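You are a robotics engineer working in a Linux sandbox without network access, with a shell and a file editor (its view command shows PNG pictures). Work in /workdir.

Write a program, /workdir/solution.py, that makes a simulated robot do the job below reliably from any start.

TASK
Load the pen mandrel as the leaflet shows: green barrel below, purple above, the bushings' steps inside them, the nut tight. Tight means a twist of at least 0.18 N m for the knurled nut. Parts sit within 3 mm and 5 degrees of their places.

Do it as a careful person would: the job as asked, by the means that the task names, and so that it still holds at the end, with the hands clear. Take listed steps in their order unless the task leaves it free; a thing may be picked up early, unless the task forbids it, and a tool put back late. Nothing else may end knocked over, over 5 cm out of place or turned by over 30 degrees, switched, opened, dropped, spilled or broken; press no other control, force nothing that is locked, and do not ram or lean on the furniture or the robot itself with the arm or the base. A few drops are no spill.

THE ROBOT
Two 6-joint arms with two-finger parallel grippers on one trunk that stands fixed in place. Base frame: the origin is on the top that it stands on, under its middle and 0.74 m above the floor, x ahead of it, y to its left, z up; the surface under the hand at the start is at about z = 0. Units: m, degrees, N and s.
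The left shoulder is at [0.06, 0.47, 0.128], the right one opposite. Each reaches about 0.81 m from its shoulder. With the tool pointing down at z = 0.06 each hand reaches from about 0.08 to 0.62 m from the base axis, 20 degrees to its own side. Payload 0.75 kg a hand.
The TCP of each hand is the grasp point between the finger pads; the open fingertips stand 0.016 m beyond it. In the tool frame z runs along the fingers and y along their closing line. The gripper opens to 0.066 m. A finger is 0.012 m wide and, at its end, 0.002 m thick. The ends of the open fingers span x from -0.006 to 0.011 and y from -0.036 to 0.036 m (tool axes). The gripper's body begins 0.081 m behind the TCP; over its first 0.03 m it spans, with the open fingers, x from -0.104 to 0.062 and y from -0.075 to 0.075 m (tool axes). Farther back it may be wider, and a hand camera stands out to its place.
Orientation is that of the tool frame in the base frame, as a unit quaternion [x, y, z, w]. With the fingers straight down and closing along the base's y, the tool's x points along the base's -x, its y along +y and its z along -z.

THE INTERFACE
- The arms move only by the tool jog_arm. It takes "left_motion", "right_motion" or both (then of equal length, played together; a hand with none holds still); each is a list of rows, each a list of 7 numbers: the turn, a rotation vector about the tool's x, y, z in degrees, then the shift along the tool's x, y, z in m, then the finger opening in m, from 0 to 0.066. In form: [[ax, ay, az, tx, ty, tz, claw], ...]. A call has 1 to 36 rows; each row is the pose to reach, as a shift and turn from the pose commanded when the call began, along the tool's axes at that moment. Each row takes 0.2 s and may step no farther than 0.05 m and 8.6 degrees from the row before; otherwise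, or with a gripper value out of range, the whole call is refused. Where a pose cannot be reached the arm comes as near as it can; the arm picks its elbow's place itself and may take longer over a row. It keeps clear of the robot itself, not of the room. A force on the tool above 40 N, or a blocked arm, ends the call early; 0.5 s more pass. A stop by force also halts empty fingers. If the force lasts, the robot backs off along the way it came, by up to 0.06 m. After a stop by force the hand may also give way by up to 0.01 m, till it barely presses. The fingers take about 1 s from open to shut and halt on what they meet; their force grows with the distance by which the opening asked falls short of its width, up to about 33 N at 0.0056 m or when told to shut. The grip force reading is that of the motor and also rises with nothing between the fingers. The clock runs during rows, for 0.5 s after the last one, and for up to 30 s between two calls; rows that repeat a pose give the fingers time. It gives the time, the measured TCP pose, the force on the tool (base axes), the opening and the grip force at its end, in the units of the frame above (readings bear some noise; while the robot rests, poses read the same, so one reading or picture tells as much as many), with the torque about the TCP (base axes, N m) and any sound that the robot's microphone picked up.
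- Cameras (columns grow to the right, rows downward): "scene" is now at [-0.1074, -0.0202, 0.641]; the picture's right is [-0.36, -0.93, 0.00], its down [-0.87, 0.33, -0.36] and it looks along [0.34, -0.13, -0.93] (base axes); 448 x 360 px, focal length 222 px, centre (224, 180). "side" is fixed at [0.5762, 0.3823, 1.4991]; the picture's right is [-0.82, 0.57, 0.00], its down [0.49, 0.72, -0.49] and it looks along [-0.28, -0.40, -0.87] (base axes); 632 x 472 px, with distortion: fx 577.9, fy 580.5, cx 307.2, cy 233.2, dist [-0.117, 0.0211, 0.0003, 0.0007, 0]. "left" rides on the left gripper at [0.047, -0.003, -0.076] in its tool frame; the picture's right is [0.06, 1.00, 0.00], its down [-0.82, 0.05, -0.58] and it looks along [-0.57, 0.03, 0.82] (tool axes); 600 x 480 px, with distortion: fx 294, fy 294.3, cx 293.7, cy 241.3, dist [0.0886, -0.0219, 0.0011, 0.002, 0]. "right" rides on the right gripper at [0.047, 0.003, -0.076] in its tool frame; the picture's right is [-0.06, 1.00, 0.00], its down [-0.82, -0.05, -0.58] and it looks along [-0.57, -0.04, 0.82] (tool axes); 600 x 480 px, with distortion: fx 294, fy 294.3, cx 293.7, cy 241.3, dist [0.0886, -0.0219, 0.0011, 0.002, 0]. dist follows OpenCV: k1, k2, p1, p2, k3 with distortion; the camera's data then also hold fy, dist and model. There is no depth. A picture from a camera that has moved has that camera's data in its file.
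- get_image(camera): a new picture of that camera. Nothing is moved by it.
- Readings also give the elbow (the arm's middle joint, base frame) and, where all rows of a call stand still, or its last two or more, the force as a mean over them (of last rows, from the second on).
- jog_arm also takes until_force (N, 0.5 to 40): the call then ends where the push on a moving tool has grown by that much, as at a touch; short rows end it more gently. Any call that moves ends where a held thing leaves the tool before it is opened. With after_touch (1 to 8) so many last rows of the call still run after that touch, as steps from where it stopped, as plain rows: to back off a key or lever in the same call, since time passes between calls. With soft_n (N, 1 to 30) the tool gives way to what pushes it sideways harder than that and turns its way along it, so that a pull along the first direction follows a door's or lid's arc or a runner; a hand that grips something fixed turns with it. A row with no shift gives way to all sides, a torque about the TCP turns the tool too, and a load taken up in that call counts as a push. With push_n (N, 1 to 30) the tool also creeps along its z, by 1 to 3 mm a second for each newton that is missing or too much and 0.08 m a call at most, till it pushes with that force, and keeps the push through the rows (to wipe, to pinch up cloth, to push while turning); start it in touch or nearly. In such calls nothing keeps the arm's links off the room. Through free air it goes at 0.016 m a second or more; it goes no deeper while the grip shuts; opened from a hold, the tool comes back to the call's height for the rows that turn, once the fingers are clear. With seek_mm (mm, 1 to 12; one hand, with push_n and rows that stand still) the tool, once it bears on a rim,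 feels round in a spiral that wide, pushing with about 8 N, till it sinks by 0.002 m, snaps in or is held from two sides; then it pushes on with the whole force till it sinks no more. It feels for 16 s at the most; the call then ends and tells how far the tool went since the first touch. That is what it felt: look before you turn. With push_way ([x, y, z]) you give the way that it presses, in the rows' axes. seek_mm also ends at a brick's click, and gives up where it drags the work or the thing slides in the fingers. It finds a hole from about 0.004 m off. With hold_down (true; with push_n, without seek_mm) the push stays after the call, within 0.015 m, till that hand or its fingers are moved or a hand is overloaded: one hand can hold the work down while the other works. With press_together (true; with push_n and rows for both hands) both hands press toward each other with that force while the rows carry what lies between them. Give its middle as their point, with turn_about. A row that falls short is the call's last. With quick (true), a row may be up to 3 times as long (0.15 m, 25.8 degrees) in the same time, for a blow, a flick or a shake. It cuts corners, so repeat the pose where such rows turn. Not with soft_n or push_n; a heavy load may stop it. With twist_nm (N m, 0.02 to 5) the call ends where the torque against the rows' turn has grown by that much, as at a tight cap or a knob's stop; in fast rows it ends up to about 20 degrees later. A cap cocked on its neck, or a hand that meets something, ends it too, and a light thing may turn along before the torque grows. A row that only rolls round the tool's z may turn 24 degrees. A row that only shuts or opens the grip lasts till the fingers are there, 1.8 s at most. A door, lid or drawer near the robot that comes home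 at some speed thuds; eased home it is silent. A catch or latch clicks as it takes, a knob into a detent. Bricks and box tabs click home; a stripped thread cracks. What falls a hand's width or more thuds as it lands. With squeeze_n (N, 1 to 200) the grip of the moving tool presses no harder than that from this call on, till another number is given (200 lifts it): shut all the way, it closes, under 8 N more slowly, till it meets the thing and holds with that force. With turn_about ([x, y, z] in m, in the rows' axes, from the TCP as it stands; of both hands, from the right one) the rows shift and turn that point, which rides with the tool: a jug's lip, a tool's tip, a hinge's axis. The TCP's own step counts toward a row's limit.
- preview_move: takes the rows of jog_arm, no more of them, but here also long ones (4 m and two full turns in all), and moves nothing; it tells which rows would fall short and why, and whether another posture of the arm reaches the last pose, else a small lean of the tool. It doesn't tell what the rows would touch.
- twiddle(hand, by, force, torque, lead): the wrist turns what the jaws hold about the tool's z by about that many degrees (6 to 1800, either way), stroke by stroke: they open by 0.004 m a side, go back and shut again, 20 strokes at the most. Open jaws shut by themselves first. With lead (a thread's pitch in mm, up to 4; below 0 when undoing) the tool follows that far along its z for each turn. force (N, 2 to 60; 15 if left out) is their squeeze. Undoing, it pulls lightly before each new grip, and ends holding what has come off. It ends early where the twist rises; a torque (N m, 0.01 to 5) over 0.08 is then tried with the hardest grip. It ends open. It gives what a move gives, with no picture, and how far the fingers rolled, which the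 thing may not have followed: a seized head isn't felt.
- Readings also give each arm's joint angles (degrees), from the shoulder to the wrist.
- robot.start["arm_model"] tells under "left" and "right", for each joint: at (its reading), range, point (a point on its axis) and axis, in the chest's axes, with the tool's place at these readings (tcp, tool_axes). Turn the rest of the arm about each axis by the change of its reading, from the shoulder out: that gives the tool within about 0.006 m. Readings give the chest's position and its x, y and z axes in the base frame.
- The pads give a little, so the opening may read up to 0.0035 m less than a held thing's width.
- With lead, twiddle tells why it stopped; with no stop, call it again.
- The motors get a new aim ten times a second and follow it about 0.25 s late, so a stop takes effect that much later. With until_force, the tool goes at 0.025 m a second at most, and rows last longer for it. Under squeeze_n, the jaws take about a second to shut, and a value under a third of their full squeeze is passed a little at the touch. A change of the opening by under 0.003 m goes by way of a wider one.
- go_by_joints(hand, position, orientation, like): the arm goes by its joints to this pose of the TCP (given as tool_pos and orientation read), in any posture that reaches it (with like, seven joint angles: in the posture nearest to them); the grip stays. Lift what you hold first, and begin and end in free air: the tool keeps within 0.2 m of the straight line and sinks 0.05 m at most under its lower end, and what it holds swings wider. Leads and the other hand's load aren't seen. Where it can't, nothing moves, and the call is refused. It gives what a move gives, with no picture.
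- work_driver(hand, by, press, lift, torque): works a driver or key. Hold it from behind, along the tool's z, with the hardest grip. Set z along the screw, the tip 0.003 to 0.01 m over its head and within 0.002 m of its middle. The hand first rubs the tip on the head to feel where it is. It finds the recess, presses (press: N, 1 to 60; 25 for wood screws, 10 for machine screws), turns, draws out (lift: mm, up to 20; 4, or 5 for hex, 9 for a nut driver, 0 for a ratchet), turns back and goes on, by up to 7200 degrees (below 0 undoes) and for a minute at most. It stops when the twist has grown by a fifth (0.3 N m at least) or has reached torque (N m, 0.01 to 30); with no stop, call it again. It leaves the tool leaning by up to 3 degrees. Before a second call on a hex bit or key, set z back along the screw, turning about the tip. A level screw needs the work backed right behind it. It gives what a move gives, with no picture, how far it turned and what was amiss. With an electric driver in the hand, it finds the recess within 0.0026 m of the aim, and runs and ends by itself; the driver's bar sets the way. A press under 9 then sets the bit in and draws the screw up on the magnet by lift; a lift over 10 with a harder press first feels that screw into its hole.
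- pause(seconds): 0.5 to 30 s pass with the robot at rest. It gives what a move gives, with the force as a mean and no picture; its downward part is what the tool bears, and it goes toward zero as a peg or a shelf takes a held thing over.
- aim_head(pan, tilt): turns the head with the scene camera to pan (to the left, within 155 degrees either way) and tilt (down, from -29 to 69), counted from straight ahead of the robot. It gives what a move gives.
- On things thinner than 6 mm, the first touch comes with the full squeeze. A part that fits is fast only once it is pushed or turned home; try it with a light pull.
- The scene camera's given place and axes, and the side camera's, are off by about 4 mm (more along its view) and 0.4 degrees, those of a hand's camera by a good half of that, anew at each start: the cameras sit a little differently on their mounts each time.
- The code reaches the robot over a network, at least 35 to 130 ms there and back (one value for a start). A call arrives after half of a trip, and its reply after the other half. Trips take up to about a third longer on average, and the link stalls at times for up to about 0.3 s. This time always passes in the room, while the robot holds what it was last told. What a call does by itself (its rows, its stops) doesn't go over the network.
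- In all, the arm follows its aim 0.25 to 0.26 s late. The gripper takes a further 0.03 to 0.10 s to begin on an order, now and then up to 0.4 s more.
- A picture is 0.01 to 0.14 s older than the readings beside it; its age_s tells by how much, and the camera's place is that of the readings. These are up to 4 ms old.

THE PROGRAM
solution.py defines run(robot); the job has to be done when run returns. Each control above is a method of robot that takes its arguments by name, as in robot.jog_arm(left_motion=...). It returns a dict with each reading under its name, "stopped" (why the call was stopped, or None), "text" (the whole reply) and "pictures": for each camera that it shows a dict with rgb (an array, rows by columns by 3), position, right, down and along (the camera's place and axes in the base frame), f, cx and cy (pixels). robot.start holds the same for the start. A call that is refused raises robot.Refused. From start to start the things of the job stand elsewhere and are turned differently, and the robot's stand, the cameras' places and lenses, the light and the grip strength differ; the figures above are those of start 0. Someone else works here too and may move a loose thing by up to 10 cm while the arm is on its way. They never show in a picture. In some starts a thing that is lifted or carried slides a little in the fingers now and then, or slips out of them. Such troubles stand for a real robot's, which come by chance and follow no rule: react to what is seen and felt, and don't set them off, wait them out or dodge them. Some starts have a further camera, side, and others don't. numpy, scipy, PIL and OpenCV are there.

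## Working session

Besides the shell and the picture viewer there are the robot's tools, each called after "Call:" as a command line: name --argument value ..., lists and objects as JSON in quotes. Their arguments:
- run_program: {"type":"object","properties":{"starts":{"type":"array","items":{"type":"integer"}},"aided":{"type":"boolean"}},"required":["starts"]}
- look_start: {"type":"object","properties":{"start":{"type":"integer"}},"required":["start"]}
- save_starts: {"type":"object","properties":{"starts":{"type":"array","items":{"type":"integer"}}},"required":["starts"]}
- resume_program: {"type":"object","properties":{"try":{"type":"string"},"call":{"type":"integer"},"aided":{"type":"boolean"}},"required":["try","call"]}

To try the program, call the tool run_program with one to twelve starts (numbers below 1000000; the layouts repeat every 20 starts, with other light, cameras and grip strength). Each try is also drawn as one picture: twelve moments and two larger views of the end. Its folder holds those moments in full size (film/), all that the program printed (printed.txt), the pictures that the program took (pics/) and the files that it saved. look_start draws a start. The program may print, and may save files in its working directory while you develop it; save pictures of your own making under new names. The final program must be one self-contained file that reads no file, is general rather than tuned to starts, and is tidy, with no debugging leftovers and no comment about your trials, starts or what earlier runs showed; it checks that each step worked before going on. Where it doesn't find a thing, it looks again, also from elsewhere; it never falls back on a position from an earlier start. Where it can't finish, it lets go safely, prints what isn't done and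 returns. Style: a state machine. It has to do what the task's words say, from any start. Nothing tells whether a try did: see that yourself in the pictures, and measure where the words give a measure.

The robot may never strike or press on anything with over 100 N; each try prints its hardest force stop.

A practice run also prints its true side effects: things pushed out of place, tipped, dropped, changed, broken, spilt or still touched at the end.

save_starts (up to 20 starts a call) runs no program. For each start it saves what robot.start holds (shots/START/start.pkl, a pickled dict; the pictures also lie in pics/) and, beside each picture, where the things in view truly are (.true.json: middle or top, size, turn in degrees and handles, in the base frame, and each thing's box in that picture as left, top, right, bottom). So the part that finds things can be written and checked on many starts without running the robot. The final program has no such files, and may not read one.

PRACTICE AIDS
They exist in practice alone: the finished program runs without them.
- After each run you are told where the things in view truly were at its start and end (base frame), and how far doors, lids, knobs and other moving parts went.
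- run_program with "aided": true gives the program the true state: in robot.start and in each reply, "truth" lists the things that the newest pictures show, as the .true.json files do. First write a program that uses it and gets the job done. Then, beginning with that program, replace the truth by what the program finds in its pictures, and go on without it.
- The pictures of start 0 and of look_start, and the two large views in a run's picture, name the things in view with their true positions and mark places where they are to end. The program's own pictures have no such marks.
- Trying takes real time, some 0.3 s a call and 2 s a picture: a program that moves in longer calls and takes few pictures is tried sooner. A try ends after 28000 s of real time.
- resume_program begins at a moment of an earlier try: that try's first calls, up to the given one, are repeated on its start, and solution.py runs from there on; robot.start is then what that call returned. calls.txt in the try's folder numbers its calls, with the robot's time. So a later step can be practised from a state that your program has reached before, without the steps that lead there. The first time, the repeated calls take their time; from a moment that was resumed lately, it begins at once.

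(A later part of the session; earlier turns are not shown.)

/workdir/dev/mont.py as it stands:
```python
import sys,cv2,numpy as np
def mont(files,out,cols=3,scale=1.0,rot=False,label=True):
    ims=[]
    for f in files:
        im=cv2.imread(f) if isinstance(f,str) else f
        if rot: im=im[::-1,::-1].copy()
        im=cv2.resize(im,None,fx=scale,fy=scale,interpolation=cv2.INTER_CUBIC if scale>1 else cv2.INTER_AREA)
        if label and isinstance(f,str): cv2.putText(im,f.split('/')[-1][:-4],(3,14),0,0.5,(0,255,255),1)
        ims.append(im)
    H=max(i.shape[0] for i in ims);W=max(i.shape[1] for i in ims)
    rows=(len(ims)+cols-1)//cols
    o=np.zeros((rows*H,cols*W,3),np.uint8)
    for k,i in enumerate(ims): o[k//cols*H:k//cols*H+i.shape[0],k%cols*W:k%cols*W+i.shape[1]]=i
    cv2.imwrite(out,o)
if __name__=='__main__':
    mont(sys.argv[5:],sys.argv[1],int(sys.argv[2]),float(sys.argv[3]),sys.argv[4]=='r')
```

```bash
cd /workdir && cat dev/t2.py dev/t3.py dev/t6b.py dev/vis.py; ls runs/006_start0 runs/006_start0/pics | head -150
```

```text
import sys; sys.path.insert(0,'/workdir/dev')
from vis import *
from mont import mont
from scipy import ndimage
def barrel(h,r0=.008,r1=.01):
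    z=np.linspace(0,h,9); r=r0+(r1-r0)*np.sin(np.pi*z/h)
    return [((r[i],z[i]),(r[i+1],z[i+1])) for i in range(8)],[(r0,h,'all'),(r0,0,'near')]
SP=([((.009,0),(.009,.02))],[(.009,.02,'far'),(.009,0,'near')])
NUT=([((.0135,.006),(.0135,.018))],[(.0135,.018,'all')])
OBJ=[((.165,-.34,.014),SP),((.165,-.12,.014),SP),((.235,-.37,.014),barrel(.054)),((.235,-.09,.014),barrel(.044)),((.2,-.46,.014),NUT),
 ((.165,-.4,.014),([((.0075,0),(.0075,.014))],[(.0075,0,'near')])),((.165,-.06,.016),([((.0075,.009),(.0075,.021))],[(.0075,.021,'far')])),((.165,0,.016),([((.0075,.009),(.0075,.021))],[]))]
def model(eye):
    A=[rect((.2,-.23),.08,.28,.014,.008),rect((.2,-.23),.07,.07,.016,.004)]
    A.append(revolve((.2,-.23,.016),[],eye,40,[(.06,0,'near'),(.06,.016,'far')]))
    A+=[revolve(c,m[0],eye,12,m[1]) for c,m in OBJ]
    return np.vstack([a[0] for a in A]),np.vstack([a[1] for a in A])
def pose(v,x): return Rot.from_rotvec(x[:3]).as_matrix()@v.R, v.t+x[3:]
def coarse(v,mask,rs):
    P,T=model(v.t); H,W=mask.shape
    mu=np.zeros(6); sd=np.array([.04]*3+[.007]*3); C=np.diag(sd**2)
    for it,b in enumerate([5,5,4,4,3,3,2,2,1.5,1.5]):
        im=cv2.GaussianBlur(v.img,(0,0),1.0); gx=cv2.Sobel(im,-1,1,0)/8; gy=cv2.Sobel(im,-1,0,1)/8
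        m=np.sqrt((gx**2+gy**2).sum(2)); k=np.minimum(m,7)/(m+1e-6)*(m>2)*~mask
        J=np.dstack([(gx*gx).sum(2),(gx*gy).sum(2),(gy*gy).sum(2)])*(k**2)[...,None]
        J=cv2.GaussianBlur(J,(0,0),b)
        R,t=pose(v,mu); uv=v.proj(P,R,t); d=v.proj(P+T*1e-4,R,t)-uv; d/=np.linalg.norm(d,axis=1,keepdims=True)+1e-12
        ok=(v.cam(P,R,t)[:,2]>.02)&(abs(uv-[300,240])<[320,260]).all(1)
        X=rs.multivariate_normal(mu,C,1500); Rs=Rot.from_rotvec(X[:,:3]).as_matrix()@v.R
        U=v.pix(np.einsum('knj,kji->kni',P[ok][None]-(v.t+X[:,3:])[:,None],Rs)).astype(np.float32)
        s=cv2.remap(J,U[...,0],U[...,1],cv2.INTER_LINEAR); nx=-d[ok,1]; ny=d[ok,0]
        e=s[...,0]*nx*nx+2*s[...,1]*nx*ny+s[...,2]*ny*ny; e2=s[...,0]+s[...,2]-e
        sc=np.maximum(e-e2,0).mean(1)*np.exp(-.01*((X/sd)**2).sum(1))
        E=X[np.argsort(-sc)[:60]]; mu=E[:30].mean(0); C=np.cov(E.T)*1.2+np.diag((sd*.02)**2)
    return mu
def fit(v,mask,x):
    for rng in (5,4,3,2,2):
        R,t=pose(v,x); P,T=model(t); q,n,w,ok=search(v,P,T,R,t,rng,mask)
        f=lambda x: np.r_[((v.proj(P,*pose(v,x))-q)*n).sum(1)*w,x[:3]*2,x[3:]*10]
        r=least_squares(f,x,loss='cauchy',f_scale=rng/5); x=r.x
    res=abs(f(x)[:-6]); good=((res<1)&(w>.3)).sum()
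    cov=np.linalg.inv(r.jac.T@r.jac)
    return x,good,ok.sum(),np.sqrt(np.diag(cov))
def fmask(L):
    mx=np.median([l['pic']['rgb'].max(2)<62 for l in L if l['cam']=='right'],0)>.5
    mx=np.mean([l['pic']['rgb'].max(2)<75 for l in L if l['cam']=='right'],0)>.85
    return ndimage.binary_dilation(ndimage.binary_opening(mx,iterations=2),iterations=5)
if __name__=='__main__':
    L=sum([pics(r) for r in sys.argv[2:]],[]); mask=fmask(L); rs=np.random.default_rng(0); out=[]
    for l in L:
        if l['cam']!='right' or l['name'].startswith('leaf'): continue
        v=View(l['pic']); x,g,n,sd=fit(v,mask,coarse(v,mask,rs))
        R,t=pose(v,x); r=l['r']; Rt=Rot.from_quat(r['right_orientation']).as_matrix(); p=np.array(r['right_tool_pos'])
        ptrue=t+R@v.R.T@(p-v.t)
        print(f"{l['name']:5s} {g:3d}/{n:3d} rot",np.degrees(x[:3]).round(1),'tool',np.degrees(Rt.T@x[:3]).round(1),'dTCP',((ptrue-p)*1000).round(1),'sd',np.degrees(sd[:3]).max().round(2),'q',np.array(r['right_joint angles'])[[0,1,3,4,5,6]].round(0))
        out.append(dict(l=l,x=x,g=g,n=n,sd=sd,R=R,t=t))
    pickle.dump(out,open(f'/workdir/dev/{sys.argv[1]}.pkl','wb'))
import sys; sys.path.insert(0,'/workdir/dev')
from vis import *
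import t2
from kin import fk
D=[d for d in pickle.load(open(f'/workdir/dev/{sys.argv[1]}.pkl','rb')) if d['g']>.58*d['n'] and d['g']>45]
mask=t2.fmask([d['l'] for d in D])
idx=[0,1,3,4,5,6]
OBS=[]
for d in D:
    v=View(d['l']['pic']); P,T=t2.model(d['t']); q,n,w,ok=search(v,P,T,d['R'],d['t'],2,mask); k=w>.2
    r=d['l']['r']; qq=np.array(r['right_joint angles']); p0,R0,J=fk(qq,pts=True)
    d['q']=qq; d['p0']=p0; d['R0']=R0
    # gravity lever of hand about each joint
    Rt=Rot.from_quat(r['right_orientation']).as_matrix(); p=np.array(r['right_tool_pos'])
    tw=[]
    for i in idx:
        dq=np.zeros(7); dq[i]=.01; p1,R1=fk(qq+dq)
        w_=Rot.from_matrix(R1@R0.T).as_rotvec()/np.radians(.01); tw.append(np.r_[w_,(p1-p0)/np.radians(.01)])
    d['J']=np.array(tw).T
    com=R0@np.array([-.01,0,-.12]); d['g_']=-(d['J'][3:].T+np.cross(d['J'][:3].T,com))[:,2]
    d['p']=p; d['Rt']=Rt
    OBS.append((v,P[k],q[k],n[k],w[k],d))
print('fk vs read',np.abs([d['p']-d['p0'] for d in D]).max(0))
def campose(d,v,x,mode):
    dq=x[:6]+(x[12:18]*d['g_'] if mode>0 else 0)
    e=d['J']@dq
    Rw=Rot.from_rotvec(e[:3]).as_matrix()
    Rc=Rot.from_rotvec(d['Rt']@x[6:9]).as_matrix()
    return Rw@Rc@v.R, d['p']+e[3:]+Rw@(v.t-d['p']+d['Rt']@x[9:12])+ (x[18:21] if mode>1 else 0)
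for mode in (0,1,2):
    sd=np.r_[[.05]*6,[.005]*3,[.002]*3,[.3]*6,[.01]*3]
    f=lambda x: np.concatenate([((v.proj(P,*campose(d,v,x,mode))-q)*n).sum(1)*w*.2 for v,P,q,n,w,d in OBS]+[x/sd])
    r=least_squares(f,np.zeros(21),loss='soft_l1',f_scale=.2); x=r.x
    print('mode',mode,'cost',r.cost,'off',np.degrees(x[:6]).round(2),'cam',np.degrees(x[6:9]).round(2),(x[9:12]*1e3).round(1),'sag deg/m',np.degrees(x[12:18]).round(1),(x[18:]*1e3).round(1))
    E=[]
    for v,P,q,n,w,d in OBS:
        R,t=campose(d,v,x,mode); tc=v.R.T@(d['p']-v.t)
        E.append(np.r_[np.degrees(Rot.from_matrix(d['R']@R.T).as_rotvec()),(d['t']+d['R']@tc-t-R@tc)*1e3])
        if mode==1: print(d['l']['name'],E[-1].round(1),end='; ')
    print('\n rms',np.sqrt(np.mean(np.square(E),0)).round(2),'med',np.median(np.abs(E),0).round(2))
import sys; sys.path.insert(0,'/workdir/dev')
from vis import *
from mont import mont
CR=np.array([[-0.0597,0.9982,0.0],[-0.8165,-0.0488,-0.5752],[-0.574,-0.0343,0.818]]).T
u,_,w=np.linalg.svd(CR); CR=u@w; CT=np.array([.0471,.0029,-.0746]); print(Rot.from_matrix(CR).as_quat())
data=pickle.load(open('/workdir/dev/fdata.pkl','rb'))
def finger(m,w):
    P=[];T=[]
    for sg in(-1,1):
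        f=lambda a: np.array([a[0],sg*(w/2+a[1]),a[2]])
        A=f(m[0:3]);B=f(m[3:6]); A2=f(m[0:3]+[m[6],m[7],-.04]); B2=f(m[3:6]+[m[8],m[9],-.02])
        for a,b,n in((A+.15*(B-A),A+.85*(B-A),6),(A+.05*(A2-A),A2,14),(B+.06*(B2-B),B2,10)):
            p,t=seg(a,b,n);P.append(p);T.append(t)
    return np.vstack(P),np.vstack(T)
m=np.array([-.0035,0,.016,.0085,0,.016,-.012,0.001,.005,.012]); X=np.zeros((20,3))
# hand-picked start-0 points: (w, line index, u, v)
pts=[(.066,1,182,220),(.066,1,152,300),(.066,1,123,380),(.066,4,407,220),(.066,4,425,260),(.066,4,480,380),(.066,2,155,180),(.066,2,109,200),(.066,0,187,190),(.066,0,184,180),(.066,3,395,175),(.066,5,501,170),
(.02,1,255,220),(.02,1,226,380),(.02,4,328,220),(.02,4,366,380),(.02,2,216,180),(.02,2,157,200),(.02,5,398,180),(.02,5,484,200),(.02,0,259,190),(.02,3,328,175),(.03,1,222,300),(.03,4,367,300),(.03,2,166,190),(.03,5,434,180)]
v=data[20][1]; ends=[(0,5),(6,19),(20,29),(30,35),(36,49),(50,59)]
def f(z):
    r=[]
    for w,k,a,b in pts:
        P,T=finger(z[:10],w); uv=v.proj(P[list(ends[k])],CR,CT+z[10:]); d=uv[1]-uv[0]; d/=np.linalg.norm(d); e=np.array([a+.5,b])-uv[0]; r.append(e[0]*d[1]-e[1]*d[0])
    return np.r_[r,(z[:10]-m)*np.array([300,3e3,1e4,300,3e3,1e4,10,10,10,10]),z[10:]*100]
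z=least_squares(f,np.r_[m,0,0,0]).x; print(z*1e3,f(z).round(1)); m=z[:10]
def score(v,w,x):
    P,T=finger(m,w); uv=v.proj(P,CR,CT+x); d=v.proj(P+T*1e-4,CR,CT+x)-uv; d/=np.linalg.norm(d,axis=1,keepdims=True); n=np.c_[-d[:,1],d[:,0]]
    s=v.sample(np.stack([uv+2*n,uv-2*n])).mean(2); return np.minimum(abs(s[0]-s[1]),50).mean()
g=np.arange(-8,8.1,1)*1e-3
for s,v,w in data[:20]:
    X[s]=max((CR@[a,b,c] for a in g for b in g for c in g[::2]),key=lambda x:score(v,w,x))
for rng in(4,3,2,2):
    O=[search(v,*finger(m,w),CR,CT+X[s],rng,None) for s,v,w in data]
    def f(z):
        m=z[:10];X=z[10:].reshape(20,3)
        return np.concatenate([((v.proj(finger(m,w)[0],CR,CT+X[s])-q)*n).sum(1)*ww for (s,v,w),(q,n,ww,ok) in zip(data,O)]+[X.mean(0)*1e3,[(m[2]-.016)*1e4,(m[5]-.016)*1e4]])
    r=least_squares(f,np.r_[m,X.ravel()],loss='cauchy',f_scale=.4); m=r.x[:10]; X=r.x[10:].reshape(20,3)
print(m*1e3); print((X*1e3).round(1).tolist(),X.mean(0)*1e3,X.std(0)*1e3,np.median(abs(r.fun)))
print([round(float(np.median(abs(a))),2) for a in r.fun[:60*len(data)].reshape(-1,60)])
ims=[draw(v,finger(m,w)[0],CR,CT+X[s])[120:400] for s,v,w in data[:4]+data[21:]]
mont(ims,'/workdir/view/a.png',3,1,True)
import numpy as np, cv2, pickle
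from scipy.spatial.transform import Rotation as Rot
from scipy.optimize import least_squares
np.set_printoptions(precision=4, suppress=True, linewidth=200)
class View:
    def __init__(s,p):
        s.rgb=p['rgb']; s.t=np.array(p['position'],float)
        R=np.array([p['right'],p['down'],p['along']],float).T
        u,_,v=np.linalg.svd(R); s.R=u@v
        s.f=np.array([p['f'],p.get('fy',p['f'])]); s.c=np.array([p['cx'],p['cy']]); s.k=np.array(p.get('dist',[0]*5),float)
        s.img=cv2.GaussianBlur(np.sqrt(s.rgb.astype(np.float32)+4)*16,(0,0),0.7)
    def cam(s,X,R=None,t=None):
        return (np.asarray(X)-(s.t if t is None else t))@(s.R if R is None else R)
    def pix(s,C):
        z=np.maximum(C[...,2],1e-3); x=C[...,0]/z; y=C[...,1]/z; r=np.minimum(x*x+y*y,2.5); k1,k2,p1,p2,k3=s.k
        g=1+r*(k1+r*(k2+r*k3))
        return np.stack([x*g+2*p1*x*y+p2*(r+2*x*x),y*g+p1*(r+2*y*y)+2*p2*x*y],-1)*s.f+s.c
    def proj(s,X,R=None,t=None): return s.pix(s.cam(X,R,t))
    def sample(s,uv):
        uv=np.asarray(uv,np.float32)
        return cv2.remap(s.img,uv[...,0],uv[...,1],cv2.INTER_LINEAR,borderMode=cv2.BORDER_REPLICATE)
def seg(a,b,n):
    a=np.array(a,float);b=np.array(b,float); w=(np.arange(n)+.5)[:,None]/n
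    return a+(b-a)*w, np.tile((b-a)/np.linalg.norm(b-a),(n,1))
def circ(c,r,n):
    a=np.arange(n)*2*np.pi/n
    return np.array(c)+r*np.c_[np.cos(a),np.sin(a),0*a], np.c_[-np.sin(a),np.cos(a),0*a]
def rect(c,a,b,z,d):
    P=[(c[0]-a,c[1]-b,z),(c[0]+a,c[1]-b,z),(c[0]+a,c[1]+b,z),(c[0]-a,c[1]+b,z)]
    L=[seg(P[i],P[(i+1)%4],int((2*a if i%2==0 else 2*b)/d)) for i in range(4)]
    return np.vstack([l[0] for l in L]),np.vstack([l[1] for l in L])
def pics(run):
    out=[];last=None
    for l in pickle.load(open(f'/workdir/runs/{run}/log.pkl','rb')):
        if l['kind']=='move' and l['side']=='right': last=l
        if l['kind']=='pic': l['own']=l['r']; l['r']=last['r']; out.append(l)
    return out
def draw(v,P,R=None,t=None,im=None,col=(0,0,255),sc=1):
    if im is None: im=cv2.resize(np.ascontiguousarray(v.rgb[...,::-1]),None,fx=sc,fy=sc,interpolation=cv2.INTER_CUBIC)
    C=v.cam(P,R,t); uv=v.pix(C)[C[:,2]>0.01]
    for u in (uv+.5)*sc-.5:
        if abs(u).max()<5000: cv2.circle(im,(int(round(u[0]*16)),int(round(u[1]*16))),12,col,-1,cv2.LINE_AA,4)
    return im
def revolve(c,prof,eye,n=16,rims=(),axis=np.array([0,0,1.])):
    """contour points of a body of revolution; prof=[(r,h),...] side segments, rims=[(r,h,which)]"""
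    c=np.array(c,float); P=[];T=[]
    e=eye-c; eh=e@axis; u=e-eh*axis; d=np.linalg.norm(u); u=u/d; w=np.cross(axis,u)
    for (r0,h0),(r1,h1) in prof:
        m=max(2,int(abs(h1-h0)/0.002)); s=(np.arange(m)+.5)/m
        r=r0+(r1-r0)*s; h=h0+(h1-h0)*s; k=(r1-r0)/(h1-h0)
        ca=(r+k*(eh-h))/d; ok=abs(ca)<0.98; ca=ca[ok]; r=r[ok]; h=h[ok]
        for sg in(-1,1):
            dirs=ca[:,None]*u+sg*np.sqrt(1-ca**2)[:,None]*w
            P.append(c+r[:,None]*dirs+h[:,None]*axis); T.append(axis+k*dirs)
    for r,h,which in rims:
        lim=np.arccos(np.clip(r/d,-1,1))
        s=(np.arange(n)+.5)/n
        a={'all':s*2*np.pi,'near':(2*s-1)*lim*.92,'far':np.pi+(2*s-1)*(np.pi-lim)*.95}[which]
        dirs=np.cos(a)[:,None]*u+np.sin(a)[:,None]*w
        P.append(c+r*dirs+h*axis); T.append(np.cross(axis,dirs))
    return np.vstack(P),np.vstack(T)
def search(v,P,T,R,t,rng,mask):
    uv=v.proj(P,R,t); d=v.proj(P+T*1e-4,R,t)-uv; d/=np.linalg.norm(d,axis=1,keepdims=True)+1e-12
    n=np.c_[-d[:,1],d[:,0]]
    H,W=v.rgb.shape[:2]
    ok=(v.cam(P,R,t)[:,2]>0.02)&(uv[:,0]>3)&(uv[:,0]<W-4)&(uv[:,1]>3)&(uv[:,1]<H-4)
    if mask is not None:
        ii=np.clip(uv,0,[W-1,H-1]).astype(int); ok&=~mask[ii[:,1],ii[:,0]]
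    o=np.arange(-rng-1,rng+1.01,.5)
    g=uv[:,None]+o[None,:,None]*n[:,None]
    g=np.clip(g,-50,1000)
    s=(v.sample(g)+v.sample(g+d[:,None])+v.sample(g-d[:,None]))/3
    G=np.linalg.norm(s[:,2:]-s[:,:-2],axis=2); o=o[1:-1]
    pk=(G[:,1:-1]>=G[:,:-2])&(G[:,1:-1]>=G[:,2:])
    sc=np.where(pk,np.minimum(G[:,1:-1],25)*np.exp(-.5*(o[1:-1]/(rng*.7))**2),0)
    j=sc.argmax(1)+1; i=np.arange(len(P))
    a,b,c=G[i,j-1],G[i,j],G[i,j+1]
    off=o[j]+.5*np.clip(.5*(a-c)/np.minimum(a-2*b+c,-1e-6),-.5,.5)
    w=np.clip((b-2)/8,0,1)*ok*(sc.max(1)>0)
    return uv+off[:,None]*n,n,w,ok
runs/006_start0:
calls.txt
dbl_grip.png
dbl_hover_r.png
dbl_in_r.png
dbl_low_l.png
dbl_low_r.png
dbl_open_r.png
dbl_piv_l.png
dbl_piv_r.png
dbl_pre.png
ebA_grip.png
ebA_hover_r.png
ebA_in_r.png
ebA_low_l.png
ebA_low_r.png
ebA_open_r.png
ebA_piv_l.png
ebA_piv_r.png
ebA_pre.png
ebB_grip.png
ebB_hover_r.png
ebB_in_r.png
ebB_low_r.png
ebB_open_r.png
ebB_pre.png
end_l.png
end_r.png
film
film.png
green_grip.png
green_hover_r.png
green_in_r.png
green_low_l.png
green_low_r.png
green_open_r.png
green_piv_l.png
green_piv_r.png
green_pre.png
log.pkl
nut_grip.png
nut_hover_r.png
nut_pre.png
pics
printed.txt
purple_grip.png
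purple_hover_r.png
purple_in_r.png
purple_low_r.png
purple_open_r.png
purple_pre.png
solution.py
spA_grip.png
spA_hover_r.png
spA_in_r.png
spA_low_l.png
spA_low_r.png
spA_open_r.png
spA_piv_l.png
spA_piv_r.png
spA_pre.png
spB_grip.png
spB_hover_r.png
spB_in_r.png
spB_low_r.png
spB_open_r.png
spB_pre.png

runs/006_start0/pics:
000_left.json
000_left.png
000_right.json
000_right.png
000_scene.json
000_scene.png
000_side.json
000_side.png
013_right.json
013_right.png
016_right.json
016_right.png
023_right.json
023_right.png
032_right.json
032_right.png
043_right.json
043_right.png
044_left.json
044_left.png
046_right.json
046_right.png
047_left.json
047_left.png
050_right.json
050_right.png
076_right.json
076_right.png
079_right.json
079_right.png
086_right.json
086_right.png
102_right.json
102_right.png
113_right.json
113_right.png
114_left.json
114_left.png
116_right.json
116_right.png
117_left.json
117_left.png
120_right.json
120_right.png
130_right.json
130_right.png
133_right.json
133_right.png
145_right.json
145_right.png
150_right.json
150_right.png
160_right.json
160_right.png
161_left.json
161_left.png
163_right.json
163_right.png
164_left.json
164_left.png
167_right.json
167_right.png
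194_right.json
194_right.png
197_right.json
197_right.png
206_right.json
206_right.png
212_right.json
212_right.png
222_right.json
222_right.png
223_left.json
223_left.png
225_right.json
225_right.png
226_left.json
226_left.png
228_right.json
228_right.png
247_right.json
```

View /workdir/view/scenes0.png

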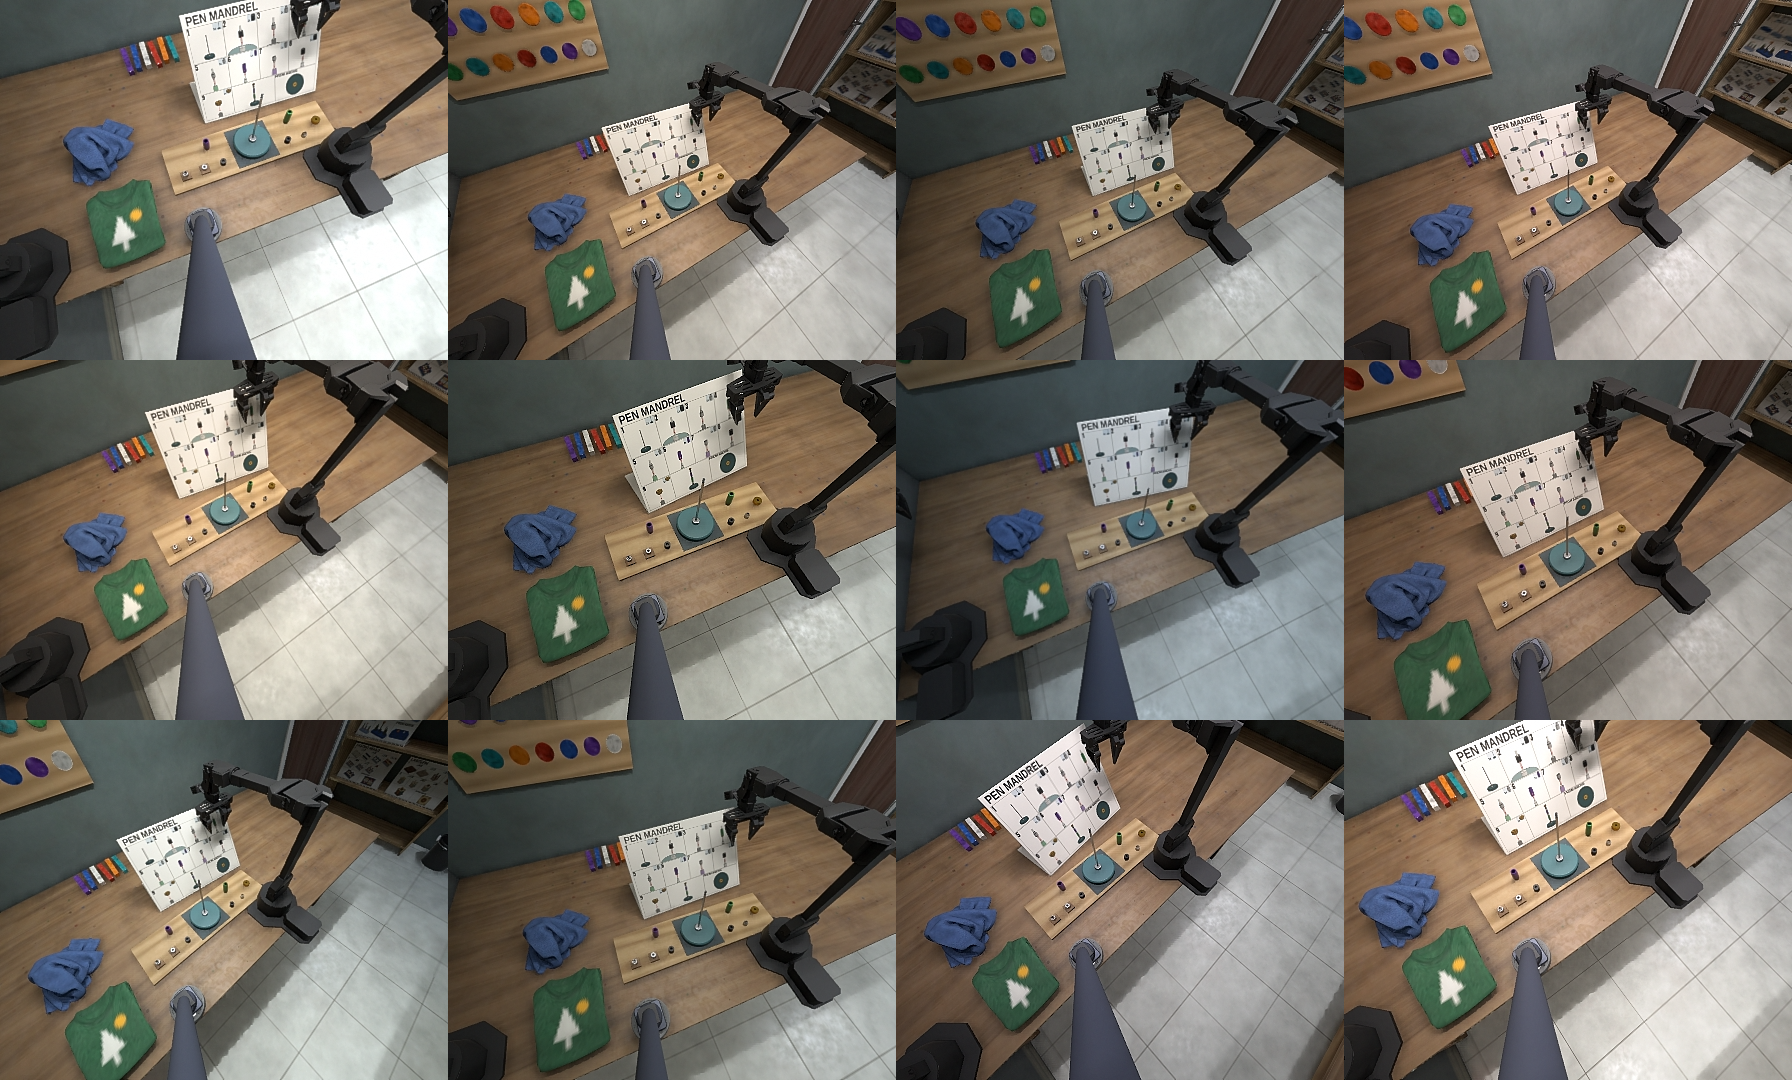

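```bash
cd /workdir/runs/006_start0 && python3 ../../dev/mont.py ../../view/a.png 3 1 r spA_pre.png spA_grip.png spA_hover_r.png ebA_pre.png ebA_grip.png ebA_hover_r.png green_pre.png green_grip.png green_hover_r.png && python3 ../../dev/mont.py ../../view/b.png 3 1 r dbl_pre.png dbl_grip.png dbl_hover_r.png dbl_piv_r.png dbl_low_r.png dbl_open_r.png nut_pre.png nut_grip.png nut_hover_r.png; ls ../003_start0 ../004_start0 | head -80
```

```text
../003_start0:
calls.txt
db0.png
db1.png
db2.png
db3.png
db4.png
db5.png
db6.png
db7.png
db8.png
eb0.png
eb1.png
eb2.png
film
film.png
gr0.png
gr1.png
gr2.png
log.pkl
nut0.png
nut1.png
nut2.png
pics
printed.txt
pu0.png
pu1.png
pu2.png
solution.py
sp0.png
sp1.png
sp2.png
st0.png
st1.png
st2.png
tip0.png
tip1.png
tip2.png
tip3.png
tip4.png

../004_start0:
calls.txt
claw0.png
claw15.png
claw20.png
claw30.png
claw5.png
claw50.png
film
film.png
log.pkl
pics
printed.txt
rad0_4.png
rad1_8.png
rad2_4.png
rad3_0.png
rad4_-4.png
rad5_0.png
s0.png
solution.py
tan10_-4.png
tan11_0.png
tan6_4.png
tan7_8.png
tan8_4.png
tan9_0.png
z12_4.png
z13_8.png
z14_4.png
z15_0.png
z16_-4.png
z17_0.png
```

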